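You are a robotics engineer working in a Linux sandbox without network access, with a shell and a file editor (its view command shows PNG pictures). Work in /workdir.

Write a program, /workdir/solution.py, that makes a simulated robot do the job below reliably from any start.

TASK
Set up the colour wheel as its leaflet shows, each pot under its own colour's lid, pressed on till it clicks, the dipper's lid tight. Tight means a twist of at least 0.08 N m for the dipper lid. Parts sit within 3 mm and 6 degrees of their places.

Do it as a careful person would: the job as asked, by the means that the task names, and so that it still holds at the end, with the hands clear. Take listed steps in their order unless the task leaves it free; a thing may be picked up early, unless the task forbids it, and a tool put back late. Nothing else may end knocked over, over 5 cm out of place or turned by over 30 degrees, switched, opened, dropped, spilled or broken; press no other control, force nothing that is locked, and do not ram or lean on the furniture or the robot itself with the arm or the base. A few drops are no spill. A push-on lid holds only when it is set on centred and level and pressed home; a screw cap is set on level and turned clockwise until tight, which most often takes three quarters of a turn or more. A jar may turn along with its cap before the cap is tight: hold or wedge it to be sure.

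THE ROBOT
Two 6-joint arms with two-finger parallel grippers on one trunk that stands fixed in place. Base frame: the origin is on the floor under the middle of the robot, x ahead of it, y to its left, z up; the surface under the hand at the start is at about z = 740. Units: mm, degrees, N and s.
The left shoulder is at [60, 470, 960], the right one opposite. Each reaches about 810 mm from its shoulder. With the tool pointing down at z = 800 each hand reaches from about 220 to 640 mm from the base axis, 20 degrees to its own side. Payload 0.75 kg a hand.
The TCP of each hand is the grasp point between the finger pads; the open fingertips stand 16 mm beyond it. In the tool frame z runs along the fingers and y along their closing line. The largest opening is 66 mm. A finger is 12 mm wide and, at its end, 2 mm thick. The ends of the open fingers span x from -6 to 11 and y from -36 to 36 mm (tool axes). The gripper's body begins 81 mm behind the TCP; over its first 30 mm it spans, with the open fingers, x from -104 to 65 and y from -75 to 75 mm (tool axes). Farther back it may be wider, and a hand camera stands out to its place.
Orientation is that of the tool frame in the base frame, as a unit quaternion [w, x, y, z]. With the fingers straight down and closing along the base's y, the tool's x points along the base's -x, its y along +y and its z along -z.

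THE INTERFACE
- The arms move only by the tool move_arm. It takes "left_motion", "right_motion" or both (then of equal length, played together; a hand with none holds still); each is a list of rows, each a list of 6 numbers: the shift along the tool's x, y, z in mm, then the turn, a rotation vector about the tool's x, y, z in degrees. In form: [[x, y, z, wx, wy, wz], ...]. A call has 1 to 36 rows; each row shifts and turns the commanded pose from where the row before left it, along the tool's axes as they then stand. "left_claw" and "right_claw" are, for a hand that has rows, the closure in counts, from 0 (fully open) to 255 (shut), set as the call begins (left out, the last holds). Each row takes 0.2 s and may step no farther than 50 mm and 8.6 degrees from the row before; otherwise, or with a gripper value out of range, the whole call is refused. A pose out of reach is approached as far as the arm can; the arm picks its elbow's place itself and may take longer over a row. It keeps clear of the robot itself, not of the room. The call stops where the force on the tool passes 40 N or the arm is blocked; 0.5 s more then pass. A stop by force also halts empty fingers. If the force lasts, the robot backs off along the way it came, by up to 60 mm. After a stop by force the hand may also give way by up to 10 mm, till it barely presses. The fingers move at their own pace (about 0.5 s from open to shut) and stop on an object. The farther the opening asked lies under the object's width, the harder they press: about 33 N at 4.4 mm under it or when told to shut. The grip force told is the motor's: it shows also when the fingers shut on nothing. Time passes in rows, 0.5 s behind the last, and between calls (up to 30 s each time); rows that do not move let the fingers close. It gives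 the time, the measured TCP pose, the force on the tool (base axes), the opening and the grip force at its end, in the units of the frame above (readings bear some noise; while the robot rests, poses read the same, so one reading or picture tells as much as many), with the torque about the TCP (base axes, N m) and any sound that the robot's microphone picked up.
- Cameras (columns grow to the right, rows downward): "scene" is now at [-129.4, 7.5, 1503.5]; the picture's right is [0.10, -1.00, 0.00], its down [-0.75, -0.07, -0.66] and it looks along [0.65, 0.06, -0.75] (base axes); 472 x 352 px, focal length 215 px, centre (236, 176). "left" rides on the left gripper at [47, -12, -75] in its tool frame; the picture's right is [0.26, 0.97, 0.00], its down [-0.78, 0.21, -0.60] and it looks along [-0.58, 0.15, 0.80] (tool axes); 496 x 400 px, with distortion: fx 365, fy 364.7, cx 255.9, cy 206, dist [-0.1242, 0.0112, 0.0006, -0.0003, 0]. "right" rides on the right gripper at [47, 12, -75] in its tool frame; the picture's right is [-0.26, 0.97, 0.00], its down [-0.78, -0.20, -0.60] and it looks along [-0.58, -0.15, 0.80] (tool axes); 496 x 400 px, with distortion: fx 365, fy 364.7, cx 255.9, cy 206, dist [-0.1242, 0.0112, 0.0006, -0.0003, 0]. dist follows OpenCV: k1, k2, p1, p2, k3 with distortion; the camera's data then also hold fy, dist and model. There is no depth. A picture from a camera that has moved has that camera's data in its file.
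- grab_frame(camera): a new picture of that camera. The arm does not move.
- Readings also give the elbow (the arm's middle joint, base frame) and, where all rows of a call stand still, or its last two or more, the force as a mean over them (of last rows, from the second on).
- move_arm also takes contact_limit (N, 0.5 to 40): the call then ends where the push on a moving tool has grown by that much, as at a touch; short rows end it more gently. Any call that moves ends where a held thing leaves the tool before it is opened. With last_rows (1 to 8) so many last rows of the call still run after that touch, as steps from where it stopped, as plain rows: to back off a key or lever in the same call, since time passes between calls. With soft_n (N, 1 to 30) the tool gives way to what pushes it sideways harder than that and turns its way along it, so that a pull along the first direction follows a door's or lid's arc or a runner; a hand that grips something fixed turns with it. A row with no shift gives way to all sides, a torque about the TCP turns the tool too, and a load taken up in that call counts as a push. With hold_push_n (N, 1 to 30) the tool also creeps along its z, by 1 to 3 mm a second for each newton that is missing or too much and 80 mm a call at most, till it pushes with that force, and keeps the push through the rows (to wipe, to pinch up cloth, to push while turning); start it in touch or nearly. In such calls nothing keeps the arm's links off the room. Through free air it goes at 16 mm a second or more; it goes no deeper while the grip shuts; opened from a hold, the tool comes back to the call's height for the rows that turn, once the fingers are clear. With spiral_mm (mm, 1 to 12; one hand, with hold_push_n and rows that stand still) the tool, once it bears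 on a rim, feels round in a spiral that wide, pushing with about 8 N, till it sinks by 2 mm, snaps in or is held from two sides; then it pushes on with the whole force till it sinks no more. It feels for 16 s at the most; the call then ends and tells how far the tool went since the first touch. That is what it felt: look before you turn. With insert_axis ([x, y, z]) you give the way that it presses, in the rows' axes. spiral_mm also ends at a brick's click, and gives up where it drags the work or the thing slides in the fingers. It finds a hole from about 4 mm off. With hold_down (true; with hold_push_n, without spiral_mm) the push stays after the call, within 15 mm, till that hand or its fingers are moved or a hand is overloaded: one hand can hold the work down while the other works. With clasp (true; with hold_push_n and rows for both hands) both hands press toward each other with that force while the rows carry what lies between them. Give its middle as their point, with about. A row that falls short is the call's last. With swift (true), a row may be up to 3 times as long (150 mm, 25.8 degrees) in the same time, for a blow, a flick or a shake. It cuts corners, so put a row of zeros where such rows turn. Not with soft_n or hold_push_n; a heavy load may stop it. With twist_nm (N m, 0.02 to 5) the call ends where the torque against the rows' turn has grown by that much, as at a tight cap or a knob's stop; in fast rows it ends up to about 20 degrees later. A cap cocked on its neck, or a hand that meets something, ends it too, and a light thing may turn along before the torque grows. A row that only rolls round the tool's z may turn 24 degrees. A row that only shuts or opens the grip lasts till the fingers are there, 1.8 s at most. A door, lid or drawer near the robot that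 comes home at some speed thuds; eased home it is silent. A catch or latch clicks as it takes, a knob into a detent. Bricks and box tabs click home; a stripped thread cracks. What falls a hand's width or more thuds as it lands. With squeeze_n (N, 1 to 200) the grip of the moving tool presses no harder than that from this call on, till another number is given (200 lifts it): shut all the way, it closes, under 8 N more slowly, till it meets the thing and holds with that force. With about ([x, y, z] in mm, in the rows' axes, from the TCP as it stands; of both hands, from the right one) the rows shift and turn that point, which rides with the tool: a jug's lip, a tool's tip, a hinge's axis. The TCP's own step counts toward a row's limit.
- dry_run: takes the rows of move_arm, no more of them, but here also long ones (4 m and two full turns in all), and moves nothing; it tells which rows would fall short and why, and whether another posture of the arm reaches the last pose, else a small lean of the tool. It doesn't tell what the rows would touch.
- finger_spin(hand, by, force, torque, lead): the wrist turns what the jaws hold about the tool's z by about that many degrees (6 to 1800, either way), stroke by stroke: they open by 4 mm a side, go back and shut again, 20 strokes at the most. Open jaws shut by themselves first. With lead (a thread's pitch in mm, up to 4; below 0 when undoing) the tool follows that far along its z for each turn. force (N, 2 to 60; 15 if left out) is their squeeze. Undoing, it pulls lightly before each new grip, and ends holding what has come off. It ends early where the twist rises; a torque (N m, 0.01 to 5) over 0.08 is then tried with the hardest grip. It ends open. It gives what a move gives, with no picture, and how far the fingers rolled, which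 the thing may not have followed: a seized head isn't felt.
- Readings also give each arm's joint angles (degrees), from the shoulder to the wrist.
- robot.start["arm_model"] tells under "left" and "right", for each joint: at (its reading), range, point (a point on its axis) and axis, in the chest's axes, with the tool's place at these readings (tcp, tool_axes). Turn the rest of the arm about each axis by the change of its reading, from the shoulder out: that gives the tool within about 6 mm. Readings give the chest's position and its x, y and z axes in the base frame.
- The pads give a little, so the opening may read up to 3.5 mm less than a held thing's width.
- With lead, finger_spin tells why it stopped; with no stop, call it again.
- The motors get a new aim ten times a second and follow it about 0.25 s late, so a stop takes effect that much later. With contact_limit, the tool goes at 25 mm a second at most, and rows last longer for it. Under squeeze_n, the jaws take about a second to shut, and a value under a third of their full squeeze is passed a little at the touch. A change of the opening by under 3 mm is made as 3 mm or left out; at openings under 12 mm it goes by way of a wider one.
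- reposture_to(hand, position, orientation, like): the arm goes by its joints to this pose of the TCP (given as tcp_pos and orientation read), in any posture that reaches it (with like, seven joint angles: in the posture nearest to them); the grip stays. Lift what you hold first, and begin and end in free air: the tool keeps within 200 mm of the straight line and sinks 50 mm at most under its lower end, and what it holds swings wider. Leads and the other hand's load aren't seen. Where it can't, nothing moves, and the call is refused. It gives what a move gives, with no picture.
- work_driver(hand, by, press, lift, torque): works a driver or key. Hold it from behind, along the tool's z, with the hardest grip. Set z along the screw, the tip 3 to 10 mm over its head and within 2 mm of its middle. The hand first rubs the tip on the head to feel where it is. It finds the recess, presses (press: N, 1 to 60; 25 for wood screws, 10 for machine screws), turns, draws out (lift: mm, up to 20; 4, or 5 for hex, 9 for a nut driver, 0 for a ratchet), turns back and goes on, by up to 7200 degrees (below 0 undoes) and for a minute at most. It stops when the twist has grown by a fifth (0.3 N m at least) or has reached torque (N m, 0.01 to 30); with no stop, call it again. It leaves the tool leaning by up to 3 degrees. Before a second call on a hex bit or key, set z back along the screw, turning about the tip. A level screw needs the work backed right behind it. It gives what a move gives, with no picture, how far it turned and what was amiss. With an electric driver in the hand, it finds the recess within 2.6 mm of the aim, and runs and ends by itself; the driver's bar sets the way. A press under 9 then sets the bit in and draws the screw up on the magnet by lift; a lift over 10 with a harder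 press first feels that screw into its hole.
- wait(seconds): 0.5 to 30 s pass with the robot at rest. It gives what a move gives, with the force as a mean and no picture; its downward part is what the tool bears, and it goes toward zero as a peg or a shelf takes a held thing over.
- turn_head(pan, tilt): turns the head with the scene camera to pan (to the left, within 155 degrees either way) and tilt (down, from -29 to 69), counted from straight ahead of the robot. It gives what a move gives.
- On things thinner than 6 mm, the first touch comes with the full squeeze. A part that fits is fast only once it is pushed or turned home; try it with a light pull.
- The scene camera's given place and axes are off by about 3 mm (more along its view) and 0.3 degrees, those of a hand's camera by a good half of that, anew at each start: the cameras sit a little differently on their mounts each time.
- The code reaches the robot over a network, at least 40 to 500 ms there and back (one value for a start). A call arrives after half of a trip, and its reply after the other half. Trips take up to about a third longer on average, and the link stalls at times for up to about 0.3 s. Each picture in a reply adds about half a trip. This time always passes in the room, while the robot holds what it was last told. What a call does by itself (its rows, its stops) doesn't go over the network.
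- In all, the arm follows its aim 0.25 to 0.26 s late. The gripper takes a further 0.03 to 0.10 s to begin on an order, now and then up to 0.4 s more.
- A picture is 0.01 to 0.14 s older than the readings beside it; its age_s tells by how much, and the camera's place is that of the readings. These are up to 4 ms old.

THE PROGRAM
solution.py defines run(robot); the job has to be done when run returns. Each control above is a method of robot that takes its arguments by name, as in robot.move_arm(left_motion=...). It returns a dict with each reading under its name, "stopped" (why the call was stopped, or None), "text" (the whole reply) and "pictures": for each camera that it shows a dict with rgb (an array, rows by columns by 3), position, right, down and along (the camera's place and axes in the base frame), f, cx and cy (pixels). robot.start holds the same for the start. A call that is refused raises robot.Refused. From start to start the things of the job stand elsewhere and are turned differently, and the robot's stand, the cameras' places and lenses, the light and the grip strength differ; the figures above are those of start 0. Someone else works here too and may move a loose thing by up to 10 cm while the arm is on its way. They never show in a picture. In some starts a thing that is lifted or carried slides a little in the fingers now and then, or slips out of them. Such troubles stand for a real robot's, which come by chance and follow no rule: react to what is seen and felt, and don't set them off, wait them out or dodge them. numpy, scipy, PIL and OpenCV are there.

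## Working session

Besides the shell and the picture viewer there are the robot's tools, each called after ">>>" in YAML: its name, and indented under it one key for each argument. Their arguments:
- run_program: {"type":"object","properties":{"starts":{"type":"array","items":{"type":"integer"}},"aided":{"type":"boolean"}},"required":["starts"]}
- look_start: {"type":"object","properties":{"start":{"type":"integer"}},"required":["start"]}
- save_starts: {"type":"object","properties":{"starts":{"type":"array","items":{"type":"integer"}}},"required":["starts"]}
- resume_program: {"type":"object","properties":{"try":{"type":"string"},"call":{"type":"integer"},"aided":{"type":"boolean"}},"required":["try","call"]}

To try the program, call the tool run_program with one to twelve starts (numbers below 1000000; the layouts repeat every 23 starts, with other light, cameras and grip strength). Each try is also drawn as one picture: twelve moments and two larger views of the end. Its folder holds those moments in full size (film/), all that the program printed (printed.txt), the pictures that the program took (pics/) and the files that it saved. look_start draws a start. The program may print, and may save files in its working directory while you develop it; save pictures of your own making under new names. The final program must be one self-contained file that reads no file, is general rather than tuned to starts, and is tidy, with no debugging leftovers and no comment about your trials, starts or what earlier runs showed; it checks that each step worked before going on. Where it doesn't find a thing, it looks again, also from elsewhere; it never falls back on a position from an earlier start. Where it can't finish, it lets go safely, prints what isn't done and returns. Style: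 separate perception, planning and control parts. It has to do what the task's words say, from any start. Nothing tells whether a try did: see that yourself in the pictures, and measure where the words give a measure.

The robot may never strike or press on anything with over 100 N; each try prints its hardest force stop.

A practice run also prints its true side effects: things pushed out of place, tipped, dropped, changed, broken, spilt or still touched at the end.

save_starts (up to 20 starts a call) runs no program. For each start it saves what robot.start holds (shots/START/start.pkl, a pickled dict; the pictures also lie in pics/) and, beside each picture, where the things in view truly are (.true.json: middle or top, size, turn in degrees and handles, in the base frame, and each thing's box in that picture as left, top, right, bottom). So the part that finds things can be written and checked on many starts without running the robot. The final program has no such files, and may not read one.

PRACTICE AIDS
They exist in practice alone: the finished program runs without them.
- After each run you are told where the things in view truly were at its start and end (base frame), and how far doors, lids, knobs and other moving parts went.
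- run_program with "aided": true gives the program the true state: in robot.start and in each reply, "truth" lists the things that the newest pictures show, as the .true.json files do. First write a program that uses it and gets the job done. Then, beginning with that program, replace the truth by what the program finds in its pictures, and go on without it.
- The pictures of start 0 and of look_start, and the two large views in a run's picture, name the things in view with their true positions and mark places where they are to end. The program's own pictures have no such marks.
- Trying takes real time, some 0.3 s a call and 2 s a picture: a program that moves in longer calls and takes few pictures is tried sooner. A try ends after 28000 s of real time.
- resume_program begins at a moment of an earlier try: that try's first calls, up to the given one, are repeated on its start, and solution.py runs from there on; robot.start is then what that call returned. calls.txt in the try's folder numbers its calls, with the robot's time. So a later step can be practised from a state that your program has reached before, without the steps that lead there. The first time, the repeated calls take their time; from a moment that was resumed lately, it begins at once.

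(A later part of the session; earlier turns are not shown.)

```bash
cd /workdir && cat src/d_plan.py
```

```text
# ======================================================================================
# Planning: what stands where, and where the hand fits
# ======================================================================================

SAFE_Z = 824.0
CARRYING_GAP = 10.0
STANDOFF = 50.0
HOVER = 43.0


@lru_cache(maxsize=None)
def hand_shape(opening):
    """Points over the hand in the tool frame, and the margin that each should keep."""
    z = np.array([16.5, 12, 6, 0, -8, -16, -26, -36, -48, -60, -70, -81.0])
    rear, front, thick = -1.7 + 0.36 * (z - 16.5), 8.2 - 0.2 * (z - 16.5), 2.4 - 0.43 * (z - 16.5)
    corners = [(rear, 0 * z), (front, 0 * z), (rear, thick), ((rear + front) / 2, thick), (front, thick)]
    fingers = [np.c_[x, side * (opening / 2 + out), z] for x, out in corners for side in (-1, 1)]
    x, y = (a.ravel() for a in np.meshgrid(np.linspace(-104, 65, 12), np.linspace(-75, 75, 11)))
    rim = (np.abs(y) == 75) | (x == -104) | (x == 65)
    body = [np.c_[x, y, np.full(len(x), -81.0)], np.c_[x, y, np.full(len(x), -111.0)][rim]]
    camera = [[x, y, -69.0] for x in (52.0, 66.0) for y in (-22.0, -8.0, 8.0, 22.0)]
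    wrist = [ring(45.0, 8, z)[0] for z in (-160.0, -220.0)]
    points = np.vstack(fingers + body + [camera] + wrist)
    return points, 0.03 * (TIP[2] - points[:, 2])


def part_shape(kind):
    """Points on the edges of a part, in its own frame."""
    return np.vstack([ring(kind.radius, 16, z)[0] for z in (0.0, -kind.height)])


def seat_of(part):
    """Pose of a part that sits in its place, in the wheel's frame; lids are just laid on."""
    if part.colour:
        height = POT.height + (LID_LAID if part.kind is LID else 0.0)
        return frame(np.eye(3), WELL_RING * well_direction(part.colour) + (height - WELL_DEPTH) * UP)
    height = DIPPER.height + (CAP_LAID if part.kind is CAP else 0.0)
    return frame(turn_z(np.pi / 6), (height - WELL_DEPTH) * UP)


def sits(pose, seat):
    """Whether a part in that pose sits well in a seat."""
    off = pose[:3, 3] - seat[:3, 3]
    return np.hypot(*off[:2]) < 2.8 and abs(off[2]) < 2.8 and tilt_of(pose) < rad(5)


def base_of(part):
    """The part that a lid closes; None for other parts."""
    return {LID: Part(POT, part.colour), CAP: THE_DIPPER}.get(part.kind)


class Table:
    """The mat, the wheel, the loose parts and the parts that sit in the wheel."""

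    def __init__(self, mat, wheel):
        self.mat, self.wheel = mat, wheel
        self.loose = {}
        self.seated = {}

    def poses(self):
        return {**self.loose, **{part: self.wheel @ seat for part, seat in self.seated.items()}}

    def seat(self, part):
        """Where a part is to be laid; a lid goes where the part that it closes really sits."""
        seat = seat_of(part)
        if base_of(part) in self.seated:
            seat[:2, 3] = self.seated[base_of(part)][:2, 3]
        return self.wheel @ seat

    def is_bare_base(self, lid, pose):
        """Whether what was taken for a lid in that pose is only the top of the part that it is to close."""
        if base_of(lid) not in self.seated:
            return False
        off = apply(inverse(self.wheel @ self.seated[base_of(lid)]), pose[:3, 3])
        return np.hypot(*off[:2]) < 6 and off[2] < 1.5

    def empty_wells(self):
        return [colour for colour in COLOURS if Part(POT, colour) not in self.seated]

    def on_mat(self, points):
        """Points in the mat's frame."""
        return apply(inverse(self.mat), points)

    def off_mat(self, points):
        """How far outside the mat's edge the points lie; negative over it."""
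        return (np.abs(self.on_mat(points)[..., :2]) - MAT_HALF).max(-1)

    def off_wheel(self, points):
        return np.linalg.norm(points[..., :2] - self.wheel[:2, 3], axis=-1) - WHEEL_RADIUS

    def holds(self, points):
        """Whether the points lie over the part of the table that can be worked on."""
        local = self.on_mat(points)
        return (points[..., 0] > STAND_FRONT) & (local[..., 0] < MAT_HALF[0] + 10) & (np.abs(local[..., 1]) < 560)

    def floor(self, points, margin=0.0):
        """Height of what lies under the points, or within a margin of them."""
        return np.where(self.off_wheel(points) < margin, WHEEL_Z,
                        np.where(self.off_mat(points) < margin, MAT_Z, TABLE_Z))

    def skyline(self, points, margin):
        """Height of the highest thing within a margin of each point.  A loose part counts everywhere,
        for it may have been moved."""
        heights = np.where(points[:, 0] < STAND_FRONT + margin, STAND_TOP, np.maximum(self.floor(points, margin), MAT_Z))
        for part, pose in self.poses().items():
            near = np.linalg.norm(points[:, :2] - pose[:2, 3], axis=1) < part.kind.radius + margin
            top = apply(pose, part_shape(part.kind))[:, 2].max()
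            heights = np.where(near | (part in self.loose), np.maximum(heights, top), heights)
        return heights

    def room(self, points, margins=0.0, without=()):
        """Least distance from the points to a part, the robot's stand or the leaflet, which leans
        back behind the mat; negative if they dig into what lies under them."""
        if (points[:, 2] + 2 - 2 * margins < self.floor(points)).any():
            return -1.0
        leaflet = MAT_HALF[0] + 15 + 0.3 * (points[:, 2] - TABLE_Z) - self.on_mat(points)[:, 0]
        stand = np.maximum(points[:, 0] - STAND_FRONT, points[:, 2] - STAND_TOP) - 2 * margins
        room = (np.minimum(leaflet, stand) - margins).min()
        middle = points.mean(0)
        for part, pose in self.poses().items():
            if part not in without and np.linalg.norm(pose[:2, 3] - middle[:2]) < 220:
                local = (points - pose[:3, 3]) @ pose[:3, :3]
                aside = np.hypot(local[:, 0], local[:, 1]) - part.kind.radius
                beyond = np.maximum(local[:, 2], -part.kind.height - local[:, 2])
                room = min(room, (np.hypot(np.maximum(aside, 0), np.maximum(beyond, 0)) - margins).min())
        return room

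    def free_spots(self, part):
        """Poses in which a part could stand with room round it, those between the arms first."""
        others = np.array([pose[:2, 3] for other, pose in self.poses().items() if other != part] or [[0, 0]])
        spots = []
        for x in -MAT_HALF[0] + np.array([-100.0, -50.0, 45.0, 100.0, 160.0]):
            for y in np.arange(-360.0, 361.0, 40.0):
                spot = apply(self.mat, [x, y, 0.0])
                spot[2] = self.floor(spot) + part.kind.height
                room = min(np.linalg.norm(others - spot[:2], axis=1).min() - 20, self.off_wheel(spot))
                if room > part.kind.radius + 20:
                    spots.append(frame(np.eye(3), spot))
        return sorted(spots, key=lambda spot: abs(spot[1, 3]) + 2 * abs(spot[0, 3] - 330))


def lift_needed(arm, tool):
    """How far the tool has to rise till the hand and its load are higher than any part can be."""
    return max(0.0, SAFE_Z - apply(tool, arm.shape())[:, 2].min())


def swinging(arm, start, goal, most_turn, least_count):
    """The tool's rotations on its way from one pose to another.  They follow the joints, which keeps the
    wrist from stretching out."""
    first, last = arm.chain.solve(start), arm.chain.solve(goal)
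    count = int(max(least_count, np.abs(last - first)[3:].max() / most_turn)) + 2
    return [arm.chain.pose(angles)[:3, :3] for angles in np.linspace(first, last, count)]


def crossing(arm, goal):
    """Poses that lead straight from above the tool to above the goal, clear of all parts."""
    def raised(tool):
        return shifted(tool, lift_needed(arm, tool) * UP)

    start, goal = raised(arm.pose), raised(goal)
    rotations = swinging(arm, start, goal, 0.5, np.linalg.norm(goal[:3, 3] - start[:3, 3]) / 150)
    return [raised(frame(*pose)) for pose in zip(rotations, np.linspace(start[:3, 3], goal[:3, 3], len(rotations)))]


def skirting(start, gate, goal, radius):
    """A level way that leads round a circle about the origin to a gate and from there straight to the
    goal: a cost, which is highest inside the circle, the way's corners, and how far along it they lie."""
    band = np.linspace(start, gate, 16)
    for _ in range(100):
        band[1:-1] = (band[:-2] + band[2:]) / 2
        band = unit(band) * np.maximum(np.linalg.norm(band, axis=1, keepdims=True), radius)
    corners = np.vstack([start, band, goal])
    lengths = np.r_[0.0, np.linalg.norm(np.diff(corners, axis=0), axis=1).cumsum()]
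    return lengths[-1] + 4 * (lengths[-1] - lengths[-2]), corners, lengths


def carrying(arm, table, goal):
    """A crossing with a load.  It keeps low and, as far as the arm reaches, beside the wheel, so that a
    part that slips has a short fall onto flat ground."""
    centre, level = table.wheel[:2, 3], min(arm.pose[2, 3], goal[2, 3])
    start, end = arm.pose[:2, 3] - centre, goal[:2, 3] - centre
    radius = min(WHEEL_RADIUS + arm.load.kind.radius + 20, np.linalg.norm([start, end], axis=1).max())
    ways = [skirting(start, gate, end, radius) for gate in (end, start, *ring(radius, 16)[0][:, :2])]
    for _, corners, lengths in sorted(ways, key=lambda way: way[0]):
        rotations = swinging(arm, arm.pose, goal, 0.15, lengths[-1] / 25)
        xs, ys = (np.interp(np.linspace(0, lengths[-1], len(rotations)), lengths, values) for values in (centre + corners).T)
        tools = [frame(rotation, [x, y, level]) for rotation, x, y in zip(rotations, xs, ys)]
        shapes = [apply(tool, arm.shape()) for tool in tools]
        lifts = np.array([(table.skyline(points, 12.0) + CARRYING_GAP - points[:, 2]).max() for points in shapes])
        tools = [shifted(tool, max(0.0, lift) * UP) for tool, lift in zip(tools, maximum_filter1d(lifts, 3))]
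        if all(map(arm.reaches, tools)):
            return tools
    return crossing(arm, goal)


def parking(arm):
    return frame(attitude(0.0, 0.0), arm.chain.shoulder + [230.0, 0.0, -10.0])


def survey_spots(table, sweep):
    """Points to look at, row by row; each of three sweeps covers the gaps of those before it."""
    xs, ys = (((-225, -75, 75), range(340, -341, -170)), ((-225, -75, 75), range(-425, 426, 170)),
              ((-290, -150, 0), range(480, -481, -120)))[sweep]
    return [apply(table.mat, [x, y, 8.0]) for row, y in enumerate(ys) for x in xs[::-1 if row % 2 else 1]]


def viewpoint(arm, table, target, distance, yaw=0.0, pitch=0.0, roll=0.0, high=0.15):
    """A tool pose, clear of everything, from which the hand's camera sees the target `high` of
    its focal length above the picture's middle.  None if the arm has no such pose."""
    spot = apply(arm.mount, distance * unit(np.array([0.0, -high, 1.0])))
    points, margins = hand_shape(FULL_OPENING)
    for extra in rad(np.arange(0, 75, 3)):
        rotation = attitude(heading(target - arm.chain.shoulder) + yaw, pitch + extra) @ turn_z(roll)
        tool = frame(rotation, target - rotation @ spot)
        tool = shifted(tool, lift_needed(arm, tool) * UP)
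        if arm.reaches(tool, rad(22)) and table.room(apply(tool, points), margins) > 10:
            return tool
    return None


# ======================================================================================
# Planning: grasps and ways to the wheel
# ======================================================================================

SPINS = rad(np.arange(0, 360, 10))
# How far the fingers lean in a grasp and, at the end of the reach, how far short of a part's middle they pinch.
LEANS = rad([-46, -38, -25, -12, 0, 8, 16, 22, 27, 31, 35, 40, 45, 50, 55, 55, 55, 57])
SHORTFALLS = np.r_[np.zeros(len(LEANS) - 3), 4.0, 8.0, 10.0]
SEATING_LEANS = np.flatnonzero((LEANS > rad(-15)) & (LEANS < rad(42)))
SEATING_COSTS = (np.maximum(0.0, LEANS[:, None] - rad(22)) / rad(6)) ** 2
RESTING_COST = 4.0
MOST_DROP = 6.0
STROKE = rad(90)
WELL_SLACK = WELL_RADIUS - 6.0

Move = namedtuple("Move", "cost arm grasp goal")
NO_MOVE = Move(np.inf, None, None, None)
Drag = namedtuple("Drag", "cost arm tool shift blockers")


def grasp_on(kind, spin, lean, shortfall=0.0):
    """Pose of the tool in a part's frame."""
    rotation, pinch = attitude(spin, lean), -kind.depth * UP - shortfall * direction(spin)
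    return frame(rotation, pinch - rotation @ (TIP + [4 * np.sin(lean), 0.0, -kind.inset]))


def strain(arm, tool):
    """How awkward a pose is for the arm's joints; inf if it is out of reach."""
    if not arm.reaches(tool):
        return np.inf
    _, lean, bend, twist, wrist, roll = np.degrees(arm.chain.solve(tool))
    pitch = np.degrees(np.arccos(min(1.0, -tool[2, 2])))
    return ((max(0.0, lean - 76) / 2) ** 2 + (max(0.0, 45 - bend) / 16) ** 2 + (max(0.0, 30 - wrist) / 10) ** 2
            + (max(0.0, pitch - 15) / 18) ** 2 + (twist / 60) ** 2 + (roll / 120) ** 2)


def room_round(table, part, tool):
    """The room that the open hand has round a part, in this pose and on its way in."""
    points, margins = hand_shape(part.kind.opening)
    points = np.vstack([apply(backed(tool, distance), points) for distance in (0.0, 15.0)])
    return table.room(points, np.r_[margins, margins], (part, base_of(part)))


def effort(arm, table, part, tool):
    """How awkward it is to have the open hand round a part in this pose; inf if it can't be."""
    cost = strain(arm, tool)
    if not np.isfinite(cost) or not arm.reaches(backed(tool, STANDOFF)):
        return np.inf
    room = room_round(table, part, tool)
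    return cost + (max(0.0, 8 - room) / 2.5) ** 2 if room > 1.0 else np.inf


def efforts(arm, table, part, pose, leans):
    """The effort of the better grasps on a part that stands so, by lean and spin.  Near the table
    the jaws have to close level, so a part that leans or lies there leaves only two spins."""
    costs = np.full((len(LEANS), len(SPINS)), np.inf)
    level = tilt_of(pose) > rad(15 if table.off_wheel(pose[:3, 3]) > 0 else 60)
    spins = range(0, len(SPINS), len(SPINS) // 2 if level else 1)
    for i in leans:
        tools = {j: pose @ grasp_on(part.kind, SPINS[j], LEANS[i], SHORTFALLS[i]) for j in spins}
        for least, j in sorted((strain(arm, tool), j) for j, tool in tools.items()):
            if least < costs[i].min() + (3.0 if part.kind is DIPPER else 0.0):
                costs[i, j] = effort(arm, table, part, tools[j])
    return costs + SHORTFALLS[:, None] / 2


def best_move(arm, part, taking, giving, goal):
    """Pairs the efforts of taking a part and of giving it up.  A round part may be given up at
    any spin; the dipper's foot fits only every sixth of a turn."""
    period = len(SPINS) // 6 if part.kind is DIPPER else 1
    giving = giving.reshape(len(LEANS), -1, period).min(1)
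    costs = taking + np.tile(giving, len(SPINS) // period) + (np.minimum(LEANS, 0)[:, None] / 0.6) ** 2
    i, j = np.unravel_index(costs.argmin(), costs.shape)
    return Move(costs[i, j], arm, grasp_on(part.kind, SPINS[j], LEANS[i], SHORTFALLS[i]), goal)


def usable(costs):
    return np.flatnonzero(np.isfinite(costs).any(1))


def cheapest(moves):
    return min([NO_MOVE, *moves], key=lambda move: move.cost)


def plan_move(arms, table, part, direct=True):
    """The next move of a loose part: to its seat (goal None) or, where no hand can well take it
    there, to a spot from which one can.  Its cost is that of the whole way; inf if there is none."""
    seat = shifted(table.seat(part), (0.0 if base_of(part) else MOST_DROP) * UP)
    taking = {arm: efforts(arm, table, part, table.loose[part], range(len(LEANS))) for arm in arms}
    seating = {arm: efforts(arm, table, part, seat, SEATING_LEANS) + SEATING_COSTS for arm in arms}
    best = cheapest(best_move(arm, part, taking[arm], seating[arm], None) for arm in arms if direct)
    least = RESTING_COST + min(c.min() for c in taking.values()) + min(c.min() for c in seating.values())
    for count, spot in enumerate(table.free_spots(part) if np.isfinite(least) else ()):
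        if best.cost < least + 1.0 + count / 4:
            break
        resting = {arm: efforts(arm, table, part, spot, np.union1d(usable(taking[arm]), usable(seating[arm])))
                   for arm in arms}
        first = cheapest(best_move(arm, part, taking[arm], resting[arm], spot) for arm in arms)
        second = cheapest(best_move(arm, part, resting[arm], seating[arm], None) for arm in arms)
        best = cheapest([best, first._replace(cost=first.cost + second.cost + RESTING_COST)])
    if lies(table.loose[part]) and min(c.min() for c in taking.values()) > 8.0:
        shift = plan_lying_move(arms, table, part)
        return shift if np.isfinite(shift.cost) else best
    return best


def plan_lying_move(arms, table, part):
    """A move that lays a lying part down again where a hand can slant onto its top to stand it up."""
    def slanting(pose):
        return min(efforts(arm, table, part, pose, [1]).min() for arm in arms)

    goals = [stance(spot[:3, 3] + (part.kind.radius - part.kind.height) * UP, -direction(yaw))
             for spot in table.free_spots(part) for yaw in rad([-60, -30, 0, 30, 60])]
    goals = sorted(((slanting(goal), k, goal) for k, goal in enumerate(goals)))[:12]
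    grasps = [grasp_on(part.kind, spin, rad(lean)) for spin in (0.0, np.pi) for lean in (-90, -75, -60, 75, 90, 105)]
    return cheapest(Move(later + effort(arm, table, part, table.loose[part] @ grasp)
                         + effort(arm, table, part, goal @ grasp), arm, grasp, goal)
                    for later, _, goal in goals for arm in arms for grasp in grasps)


def shut_in(arms, table, part):
    """Whether a part that can be taken now will be hard to take once those before it are seated."""
    def ease(state):
        return min(efforts(arm, state, part, table.loose[part], range(len(LEANS))).min() for arm in arms)

    later = Table(table.mat, table.wheel)
    later.seated = {other: seat_of(other) for other in STEPS[:STEPS.index(part)]}
    later.loose = {other: pose for other, pose in table.loose.items() if other not in later.seated}
    return table.off_wheel(table.loose[part][:3, 3]) < 150 and ease(later) > ease(table) + 3.0


def blocker_of(arms, table, part):
    """A loose neighbour that keeps the hands from a part and can itself be moved; None if none."""
    def distance(other):
        return np.linalg.norm(table.loose[other][:3, 3] - table.loose[part][:3, 3])

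    for other in sorted(table.loose, key=distance)[1:4]:
        cleared = copy.copy(table)
        cleared.loose = {key: pose for key, pose in table.loose.items() if key != other}
        if plan_move(arms, cleared, part).arm and plan_move(arms, table, other, direct=False).arm:
            return other
    return None


def plan_release(arm, table, goal, drops, most_turn=np.pi):
    """The tool's pose for letting go of the arm's load at one of `drops` above a goal, turned no
    farther than `most_turn` from how it is now; None if there is none."""
    part = arm.load
    spins = SPINS[::len(SPINS) // (2 if lies(goal) else 6 if part.kind is DIPPER else len(SPINS))]
    options = [(drop / 3, shifted(goal, drop * UP) @ frame(turn_z(spin), 0.0) @ inverse(arm.held))
               for drop in drops for spin in spins]
    costs = [extra + effort(arm, table, part, tool) if np.linalg.norm(step_between(arm.pose, tool)[3:]) <= most_turn
             else np.inf for extra, tool in options]
    return options[int(np.argmin(costs))][1] if np.isfinite(min(costs)) else None


def plan_riddance(arm, table):
    """The tool's pose in which its load, turned as it is, just touches a free spot; None if there is none."""
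    lowest = apply(frame(arm.pose[:3, :3], 0.0), arm.shape())[:, 2].min()
    tools = [frame(arm.pose[:3, :3], np.r_[spot[:2, 3], table.floor(spot[:3, 3]) + 2 - lowest])
             for spot in table.free_spots(arm.load)]
    return next(filter(arm.reaches, tools), None)


def seats_in_reach(arms, wheel, most_lean):
    """Whether every well has a hand that can bring a pot over it with fingers that lean no farther."""
    def reached(top):
        return any(arm.reaches(shifted(grasp_on(POT, heading(top - arm.chain.shoulder), lean), top))
                   for arm in arms for lean in (0.0, most_lean / 2, most_lean))

    return all(reached((wheel @ seat_of(Part(POT, colour)))[:3, 3] + MOST_DROP * UP) for colour in COLOURS)


def plan_drag(arms, table):
    """The shortest drag, by shut fingers in an empty well, that brings all wells within reach.
    It goes along the well's own direction, which leaves the wheel's turn as it is.  None if there is none."""
    points, margins = hand_shape(0.0)
    drags = []
    for colour in table.empty_wells():
        way = table.wheel[:3, :3] @ well_direction(colour)
        length = next((length for length in range(15, 121, 5)
                       if seats_in_reach(arms, shifted(table.wheel, length * way), rad(33))), None)
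        if length is None or table.off_mat(table.wheel[:3, 3] + length * way) > -WHEEL_RADIUS:
            continue
        path = table.wheel[:2, 3] + np.linspace(0, length, 9)[:, None] * way[:2]
        blockers = [part for part, pose in table.loose.items()
                    if np.linalg.norm(path - pose[:2, 3], axis=1).min() < WHEEL_RADIUS + part.kind.radius + 8]
        well = table.wheel[:3, 3] + WELL_RING * way - 7 * UP
        for arm in arms:
            for lean in rad([0, 8, 16, 24]):
                rotation = attitude(heading(well - arm.chain.shoulder), lean)
                tool = frame(rotation, well - rotation @ TIP)
                if table.room(apply(shifted(tool, 8 * UP), points), margins) > 4:
                    cost = strain(arm, tool) + length / 3 + 6 * len(blockers)
                    drags.append(Drag(cost, arm, tool, (length + WELL_SLACK) * way, blockers))
    return min((drag for drag in drags if np.isfinite(drag.cost)), key=lambda drag: drag.cost, default=None)


def hovering(tool):
    """A pose above a place of release, from which the camera sees past the load onto its seat."""
    return shifted(tool, HOVER * UP - tool[:3, :3] @ [17.0, 0.0, 40.0] * [1, 1, 0])


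def plan_strokes(arms, table, cap):
    """The arm, and the tool's poses along a clockwise stroke, for screwing a cap that stands so."""
    strokes = []
    for arm in arms:
        spins = heading(cap[:3, 3] - arm.chain.shoulder) + np.linspace(STROKE / 2, -STROKE / 2, 19)
        for lean in LEANS[LEANS > 0]:
            tools = [frame(np.eye(3), cap[:3, 3]) @ grasp_on(CAP, spin, lean) for spin in spins]
            strokes.append((max(effort(arm, table, THE_CAP, tool) for tool in tools[::6]), arm, tools))
    cost, arm, tools = min(strokes, key=lambda stroke: stroke[0])
    return (arm, tools) if np.isfinite(cost) else (None, None)
```

```bash
cd /workdir && cat src/e_arm.py src/f_job.py
```

```text
# ======================================================================================
# Control: one arm
# ======================================================================================

SAG = rad([0.0, 0.5, 0.0, 0.0, 0.0, 0.0])
SPARE = rad([5.0, 0.7, 5.0, 5.0, 5.0, 5.0])
STIFFNESS = 1000 * np.array([60.0, 240.0, 250.0, 25.0, 110.0, 10.0])
MOST_ERROR = np.r_[[4.0] * 3, [rad(0.8)] * 3]


def read_pose(reply, hand):
    w, x, y, z = reply[hand + "_orientation"]
    return frame(Rotation.from_quat([x, y, z, w]).as_matrix(), reply[hand + "_tcp_pos"])


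def claw_for(opening):
    return int(np.clip(round(np.interp(opening, (0, 14, 56.2, FULL_OPENING), (255, 200, 40, 0))), 0, 255))


class Slipped(Exception):
    """The load has left the fingers."""


class Arm:
    """Moves an arm to true poses.  Its joints stick and lag, so the aim of each is led past
    its goal by an amount that is learnt on the way."""

    def __init__(self, robot, hand):
        self.robot, self.hand = robot, hand
        self.side = 1 if hand == "left" else -1
        self._read_model(robot.start)
        self.chain = self.read_chain
        picture = robot.start["pictures"][hand]
        self.mount = inverse(read_pose(robot.start, hand)) @ camera_pose(picture)
        self.heard = ""
        self.load, self.held = None, np.eye(4)  # the part in the hand, and its pose in the tool's frame
        self._take(robot.start)
        self.command = self.read_chain.pose(self.angles)
        self.bias = np.zeros(6)
        self.play = rad([0.28, 0.75, 0.35, 0.15, 0.2, 0.28])

    def _read_model(self, start):
        model = start["arm_model"][self.hand]
        chest = frame(np.array(start.get("chest axes", np.eye(3)), float).T, start.get("chest position", (0, 0, 960)))
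        self.joints = [j for j, (low, high) in enumerate(model["range"]) if high > low]
        points = apply(chest, model["point"])[self.joints]
        tool = chest @ frame(nearest_rotation(np.array(model["tool_axes"]).T), model["tcp"])
        corners = np.array([points[1], points[2], points[4], tool[:3, 3]])
        self.read_chain = Chain(points[1], np.linalg.norm(np.diff(corners, axis=0), axis=1))
        angles = self.read_chain.solve(tool)
        axes = np.array(model["axis"])[self.joints] @ chest[:3, :3].T
        self.senses = np.sign((self.read_chain.links(angles)[0] * axes).sum(1))
        self.origins = angles - self.senses * rad(model["at"])[self.joints]
        self.limits = np.sort(self.origins[:, None] + self.senses[:, None] * rad(model["range"])[self.joints], 1)

    def _take(self, reply):
        """Takes over a reply's readings; the tool's pose refines the coarse joint angles."""
        self.reply = reply
        self.heard += str(reply.get("heard", ""))
        self.opening = reply[self.hand + "_gripper_width"]
        angles = self.origins + self.senses * rad(reply[self.hand + "_joint angles"])[self.joints]
        weights = np.r_[[1 / 0.12] * 3, [1 / rad(0.05)] * 3]
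        slopes = self.read_chain.jacobian(angles) * weights[:, None]
        error = step_between(self.read_chain.pose(angles), read_pose(reply, self.hand)) * weights
        self.angles = angles + np.linalg.solve(slopes.T @ slopes + np.eye(6) / rad(0.04) ** 2, slopes.T @ error)

    @property
    def pose(self):
        return self.chain.pose(self.angles)

    def reaches(self, pose, bend=rad(16)):
        """Whether the arm reaches a pose with its elbow and wrist bent and no joint at its end."""
        angles = self.chain.solve(pose)
        return bool(angles[2] > bend and angles[4] > rad(9) and abs(angles[3]) < rad(130)
                    and (angles > self.limits[:, 0] + SPARE).all() and (angles < self.limits[:, 1] - SPARE).all())

    def load_shape(self):
        """A list of the load's points in the tool's frame; empty without a load."""
        return [apply(self.held, part_shape(self.load.kind))] if self.load else []

    def shape(self):
        """Points over the hand and its load, in the tool's frame."""
        return np.vstack([hand_shape(FULL_OPENING)[0], *self.load_shape()])

    def picture(self):
        return self.robot.grab_frame(camera=self.hand)["pictures"][self.hand]

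    def view(self, picture=None):
        """A new view from the hand's camera, with the fingers marked as covering it."""
        view = View(picture or self.picture(), self.pose @ self.mount)
        view.hide_fingers(self.pose, self.opening)
        return view

    def send(self, commands, rest=0, opening=None, **options):
        """Plays a list of commanded poses, one row each, then rests for some rows.  False if
        the arm was stopped or fell short."""
        poses = [self.command]
        for goal in commands:
            start, step = poses[-1], step_between(poses[-1], goal)
            count = int(max(np.linalg.norm(step[:3]) / 48, np.linalg.norm(step[3:]) / rad(8.3))) + 1
            poses += [nudged(start, step * (k + 1) / count) for k in range(count)]
        poses += [poses[-1]] * rest
        if opening is not None:
            options[self.hand + "_claw"] = claw_for(opening)
        for first in range(0, len(poses) - 1, 36):
            part = poses[first:first + 37]
            steps = [inverse(a) @ b for a, b in zip(part, part[1:])]
            rows = [np.r_[s[:3, 3], np.degrees(turn_of(s[:3, :3]))].round(4).tolist() for s in steps]
            self._take(self.robot.move_arm(**{self.hand + "_motion": rows}, **options))
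            halted = self.reply["stopped"] or "out of reach" in self.reply["text"]
            self.command = self.read_chain.pose(self.angles) if halted else part[-1]
            if self.load and self.opening < self.load.kind.width - 4:
                raise Slipped()
            if halted:
                return False
        return True

    def command_for(self, angles, way):
        """The command that brings the joints to these angles, each coming that way (-1, 0, 1)."""
        return nudged(self.read_chain.pose(angles + way * self.play - SAG), self.bias)

    def levers(self, angles, point):
        """How a point of the tool moves with each joint."""
        slopes = self.chain.jacobian(angles)
        return slopes[:3] + np.cross(slopes[3:].T, self.chain.pose(angles)[:3, :3] @ point).T

    def pushing(self, angles, point, force, way=np.zeros(6)):
        """The command with which a point of the tool, held up at these angles, pushes down with
        a force.  The shoulder is on its way down; the other joints come the given way."""
        give = self.levers(angles, point).T @ (-force * UP) / STIFFNESS
        return self.command_for(angles + give, np.where(np.arange(6) == 1, 1.0, way))

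    def grip(self, opening, squeeze=200.0):
        self.send([], rest=4, opening=opening, squeeze_n=squeeze)

    def relax(self):
        """Eases the push off whatever the hand bears on, without lifting the hand."""
        step = step_between(self.command, self.pushing(self.angles, TIP, 0.0))
        self.send([nudged(self.command, share * step) for share in (0.35, 0.7, 1.0)])

    def bearing(self):
        """The rotation about the upright whose x points from the shoulder to the tool."""
        return turn_z(heading(self.pose[:3, 3] - self.chain.shoulder))

    def lead(self, path):
        """Commands that draw the sticking joints along a list of joint angles, and the way in
        which each joint goes last."""
        commands, at, way = [], self.angles, np.zeros(6)
        for angles in path:
            moves = np.abs(angles - at) > rad(0.03)
            way = np.where(moves, np.sign(angles - at), way)
            at = np.where(moves, angles, at)
            commands.append(self.command_for(at, way))
        return commands, way

    def trace(self, goals, speed):
        """Joint angles, a row apart, along straight lines through the goals at `speed` mm/s."""
        path, start = [], self.pose
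        for goal in goals:
            step = step_between(start, goal)
            length = max(np.linalg.norm(step[:3]), 250 * np.linalg.norm(step[3:]))
            count = int(length / (0.2 * speed)) + 1
            shares = np.arange(1, count + 1) / count
            if goal is goals[-1] and length / count > 5:
                shares = np.r_[shares[:-1], 1 - np.array([0.45, 0.15, 0.0]) / count]
            path += [self.chain.solve(nudged(start, step * share)) for share in shares]
            start = goal
        return path

    def follow(self, path, learn=True, **options):
        commands, way = self.lead(path)
        done = self.send(commands, **options)
        if done and learn:
            error = step_between(self.pose, self.chain.pose(path[-1]))
            self.bias = self.bias + 0.3 * np.clip(error, -MOST_ERROR, MOST_ERROR)
            levers = self.chain.jacobian(self.angles)[:3, :2]
            self.play[:2] += 0.15 * way[:2] * np.clip(error[:3] @ levers / (levers ** 2).sum(0), -0.006, 0.006)
        return done

    def move(self, *goals, speed=150.0, **options):
        """Moves through the goals in free air."""
        return self.follow(self.trace(goals, speed), **options)

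    def settle(self, goal, point=np.zeros(3), level=0.7, height=1.5, tries=6, learn=True):
        """Homes in on a goal till a point of the tool is within the bounds.  Gives what is left."""
        for attempt in range(tries + 1):
            error = apply(goal, point) - apply(self.pose, point)
            if attempt == tries or (np.hypot(*error[:2]) < level and abs(error[2]) < height):
                return error
            levers = self.levers(self.angles, point)
            joints = [0, 1, 4]
            change = np.zeros(6)
            change[joints] = np.linalg.solve(levers[:, joints], error)
            if np.abs(step_between(self.chain.pose(self.angles + change), goal)[3:]).max() < rad(1.0):
                self.follow([self.angles + change], learn)
            else:
                self.move(goal, speed=40.0, learn=learn)


# ======================================================================================
# The job: finding its bearings
# ======================================================================================

# Views of the wheel for calibration: distance, and the tool's yaw, pitch and roll in degrees.
CALIBRATION_VIEWS = ((300, 0, -10, 0), (240, 35, 5, 0), (330, 30, 0, 35), (220, 0, 12, -30), (250, -35, 5, 0),
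                     (330, -30, 0, -35), (210, 0, 12, 30), (250, 0, 22, 0), (185, 0, 5, 0))
HEAD_POSES = ((0, 50), (0, 38), (25, 50), (-25, 50), (0, 62))


class Stuck(Exception):
    """The job can't go on."""


class Scout:
    """Moves the hands' cameras over the table and keeps the table's model up to date."""

    def __init__(self, robot):
        self.robot = robot
        self.arms = [Arm(robot, hand) for hand in HANDS]
        self.out = set(self.arms)  # the arms that aren't parked
        self.dropped = set()  # the parts that have slipped out of a hand and not been taken up since
        self.missed = set()  # the parts that a hand didn't find as expected when it came to take them
        self.table = None

    def travel(self, arm, goal, opening=FULL_OPENING):
        """Takes the tool up, across and down to the goal.  False if the arm was stopped."""
        for other in self.out - {arm}:
            self.park(other)
        self.out.add(arm)
        up, *across = carrying(arm, self.table, goal) if arm.load else crossing(arm, goal)
        return ((up[2, 3] < arm.pose[2, 3] + 3 or arm.move(up, speed=110.0))
                and arm.move(*across, speed=130.0 if arm.load else 220.0, opening=None if arm.load else opening)
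                and (abs(across[-1][2, 3] - goal[2, 3]) < 1 or arm.move(goal, speed=110.0)))

    def park(self, arm):
        up, *across = crossing(arm, parking(arm))
        arm.move(up, speed=110.0)
        arm.move(*across, speed=220.0, opening=FULL_OPENING)
        self.out.discard(arm)

    def find_table(self):
        """Finds the wheel and the mat with the head's camera."""
        for arm in self.arms:
            self.park(arm)
        for pan, tilt in HEAD_POSES:
            self.robot.turn_head(pan=pan, tilt=tilt)
            picture = self.robot.grab_frame(camera="scene")["pictures"]["scene"]
            view = View(picture, camera_pose(picture))
            wheel, contrast = search_wheel(view, frame(np.eye(3), [520.0, 0.0, WHEEL_Z]), 330)
            if contrast > 0.45:
                self.table = Table(search_mat(view, wheel[:3, 3]), wheel)
                return
        raise Stuck("the colour wheel was not found")

    def calibrate(self, arm):
        """Fits the arm's errors to views of the wheel, starting afresh if the wheel is moved.
        Gives what the fit was made from."""
        table, model = self.table, None
        for distance, *turns in CALIBRATION_VIEWS * 4:
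            goal = viewpoint(arm, table, table.wheel[:3, 3], distance, *rad(turns))
            if goal is None or not self.travel(arm, goal):
                continue
            picture = arm.picture()
            if model is None:
                start = self.robot.start
                arm.mount = locate_camera([(start["pictures"][arm.hand], start[arm.hand + "_gripper_width"]),
                                           (picture, arm.opening)], arm.mount)
                model = ArmModel(arm.read_chain, arm.mount, [])
            view = arm.view(picture)
            seen = sight_bare_wheel(view, table.wheel, oriented=bool(model.sightings))
            if seen is None:
                continue
            if np.linalg.norm(seen[:3, 3] - table.wheel[:3, 3]) > 35:
                model.sightings.clear()
            model.sightings.append((arm.angles, inverse(view.pose) @ seen))
            [truth], wheel, misfit = fit_arms([model], levelled(seen, WHEEL_Z))
            if misfit > 1.5:
                del model.sightings[:-1]
                table.wheel = levelled(seen, WHEEL_Z)
                continue
            (arm.chain, arm.mount), table.wheel = truth, wheel
            if len(model.sightings) == len(CALIBRATION_VIEWS):
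                return model
        raise Stuck(f"the {arm.hand} hand's camera gave no steady view of the wheel")

    def calibrate_both(self):
        """Calibrates each arm, makes sure that both saw the wheel in one place, and fits them together."""
        models, wheels = {}, {}
        for arm in self.arms:
            models[arm], wheels[arm] = self.calibrate(arm), self.table.wheel
        for arm in self.arms * 3:
            moved = inverse(wheels[arm]) @ self.find_wheel(arm)
            if np.linalg.norm(moved[:3, 3]) < 3:
                break
            wheels[arm] = self.table.wheel
            models[arm].sightings[:] = [(angles, seen @ moved) for angles, seen in models[arm].sightings]
        truths, self.table.wheel, _ = fit_arms(list(models.values()), levelled(self.table.wheel, WHEEL_Z))
        for arm, truth in zip(models, truths):
            arm.chain, arm.mount = truth

    def find_wheel(self, arm):
        """Looks for the wheel from above, and all round its last place if it isn't there."""
        table = self.table
        for offset in ((0, 0), (0, 90), (0, -90), (90, 0), (-90, 0)):
            goal = viewpoint(arm, table, table.wheel[:3, 3] + [*offset, 0], 300, pitch=rad(-15), high=0.1)
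            if goal is not None and self.travel(arm, goal):
                view = arm.view()
                guess, _ = search_wheel(view, table.wheel, 140, table.empty_wells())
                if self.update_wheel(arm, view, guess, (10, 6, 3, 2), least=50):
                    return table.wheel
        raise Stuck("the colour wheel was lost")

    def update_wheel(self, arm, view, guess, spans=(6, 3, 2), least=12):
        """Fits the wheel near a guess, leaving out what parts cover.  False if it isn't there."""
        table = self.table
        view = view.without([apply(guess @ seat, part_shape(part.kind)) for part, seat in table.seated.items()]
                            + [apply(pose, part_shape(part.kind)) for part, pose in table.loose.items()]
                            + [apply(arm.pose, points) for points in arm.load_shape()])
        outline = wheel_outline(table.empty_wells(), THE_DIPPER not in table.seated)
        fit = fit_outline([view], guess, outline, spans, doubt_of(6, 1.0, 0.3, 4), levelled(guess, WHEEL_Z))
        if fit.matched < least or fit.share < 0.55:
            return False
        table.wheel = fit.pose
        return True

    def look_down(self, point):
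        """A view from high above a point, by the nearer hand that can give one; None if none can."""
        for arm in sorted(self.arms, key=lambda arm: -arm.side * point[1] - 40 * (arm in self.out)):
            goal = viewpoint(arm, self.table, point, 290, pitch=rad(-21), high=0.2)
            if goal is not None and self.travel(arm, goal):
                return arm.view()
        return None

    def survey(self):
        """Looks over the whole table: first for the mat's edges, then for all parts."""
        table = self.table
        views = [view for view in map(self.look_down, survey_spots(table, 0)) if view]
        table.mat = fit_outline(views, table.mat, mat_outline(), (24, 12, 6, 3), doubt_of(8, 0.1, 0.02, 1.5), slack=1.5).pose
        table.loose = agree([sighting for view in views for sighting in sight_parts(view, table)])
        missing = [part for part in STEPS if part not in table.loose]
        if missing:
            self.search(missing, survey_spots(table, 1) + survey_spots(table, 2))

    def search(self, wanted, spots):
        """Looks at one spot after another till the wanted parts are found, and takes note of others
        that have moved.  Gives the last view."""
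        table, sightings = self.table, []
        known = {part: pose for part, pose in table.loose.items() if part not in wanted}
        for view in filter(None, map(self.look_down, spots)):
            sightings += [sighting for sighting in sight_parts(view, table) if not mistaken(sighting, known)]
            found = agree(sightings)
            table.loose.update({part: pose for part, pose in found.items() if part not in table.loose
                                or np.linalg.norm(pose[:3, 3] - table.loose[part][:3, 3]) > 10})
            for part in wanted:
                pose = recognise(view, part, table.loose[part]) if part in table.loose else None
                if pose is not None and not mistaken(Sighting(part, view.eye, pose, 1.0), table.poses()):
                    table.loose[part] = found[part] = pose
            if all(part in found for part in wanted):
                return view
        raise Stuck(", ".join(f"the {part}" for part in wanted if part not in found) + " could not be found")

    def look_round(self, point):
        """Close views of a point from three sides."""
        arm, views = max(self.arms, key=lambda arm: arm.side * point[1]), []
        for yaw in rad([-40, 0, 40]):
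            goal = viewpoint(arm, self.table, point, 185, yaw, rad(-10), high=0.0)
            if goal is not None and self.travel(arm, goal):
                views.append(arm.view())
        return views

    def locate(self, part):
        """Makes sure where a loose part is, looking ever farther round its last place.  False if it
        stays unsure."""
        table, place = self.table, self.table.loose[part][:3, 3]
        if part is THE_DIPPER and (part in self.dropped or lies(table.loose[part])) and self.locate_lying_dipper():
            return True
        if table.off_wheel(place) < 0 and self.locate_closely(part, []):
            return True
        spots = sorted((spot for sweep in range(3) for spot in survey_spots(table, sweep)),
                       key=lambda spot: np.linalg.norm(spot - place))
        view = self.search([part], [place, *(place + ring(70.0, 4)[0]), *spots])
        if part is THE_DIPPER or table.off_wheel(table.loose[part][:3, 3]) <= part.kind.radius:
            return self.locate_closely(part, [view])
        if part in self.missed and not lies(table.loose[part]):
            self.locate_closely(part, [view])
        return True

    def locate_closely(self, part, earlier):
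        """Looks at a part from several sides: on the wheel or on another part it may rest at any height
        and tilt, and the dipper's foot may be turned any way.  False if the views don't agree."""
        table, guess = self.table, self.table.loose[part]
        views = self.look_round(guess[:3, 3] - part.kind.height / 1.5 * UP)
        on_wheel = table.off_wheel(guess[:3, 3]) <= part.kind.radius
        if on_wheel or part is not THE_DIPPER:
            pose = triangulate(earlier + views, part, guess) if views else None
            if pose is None or table.is_bare_base(part, pose):
                return False
            table.loose[part] = pose if on_wheel or not sits(pose, guess) else guess
        return part is not THE_DIPPER or self.locate_foot(views)

    def locate_lying_dipper(self):
        """Looks for the dipper on its side round its last place.  If it isn't there, it is taken to stand."""
        table, last = self.table, self.table.loose[THE_DIPPER]
        view = self.look_down(last[:3, 3])
        guesses = search_lying_dipper(view, table, last[:3, 3]) if view else []
        while guesses:
            middle = apply(guesses[0], -DIPPER.height / 2 * UP)
            if (views := self.look_round(middle)) and (pose := fit_lying_dipper(views, guesses)) is not None:
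                table.loose[THE_DIPPER] = pose
                return True
            guesses = [guess for guess in guesses if np.linalg.norm(guess[:3, 3] - middle) > 60]
        table.loose[THE_DIPPER] = levelled(last, table.floor(last[:3, 3]) + DIPPER.height)
        return False

    def locate_foot(self, views):
        """Finds out how the dipper's six-sided foot is turned.  False if the views don't agree."""
        sights = [(view, seen) for view in views
                  if (seen := recognise(view, THE_DIPPER, self.table.loose[THE_DIPPER])) is not None]
        if len(sights) < 2 or np.ptp([seen[:3, 3] for _, seen in sights], axis=0).max() > 5:
            return False
        pose = sights[-1][1]
        self.table.loose[THE_DIPPER] = frame(turn_onto(UP, pose[:3, 2]) @ turn_z(orient_dipper(sights)), pose[:3, 3])
        return True
```

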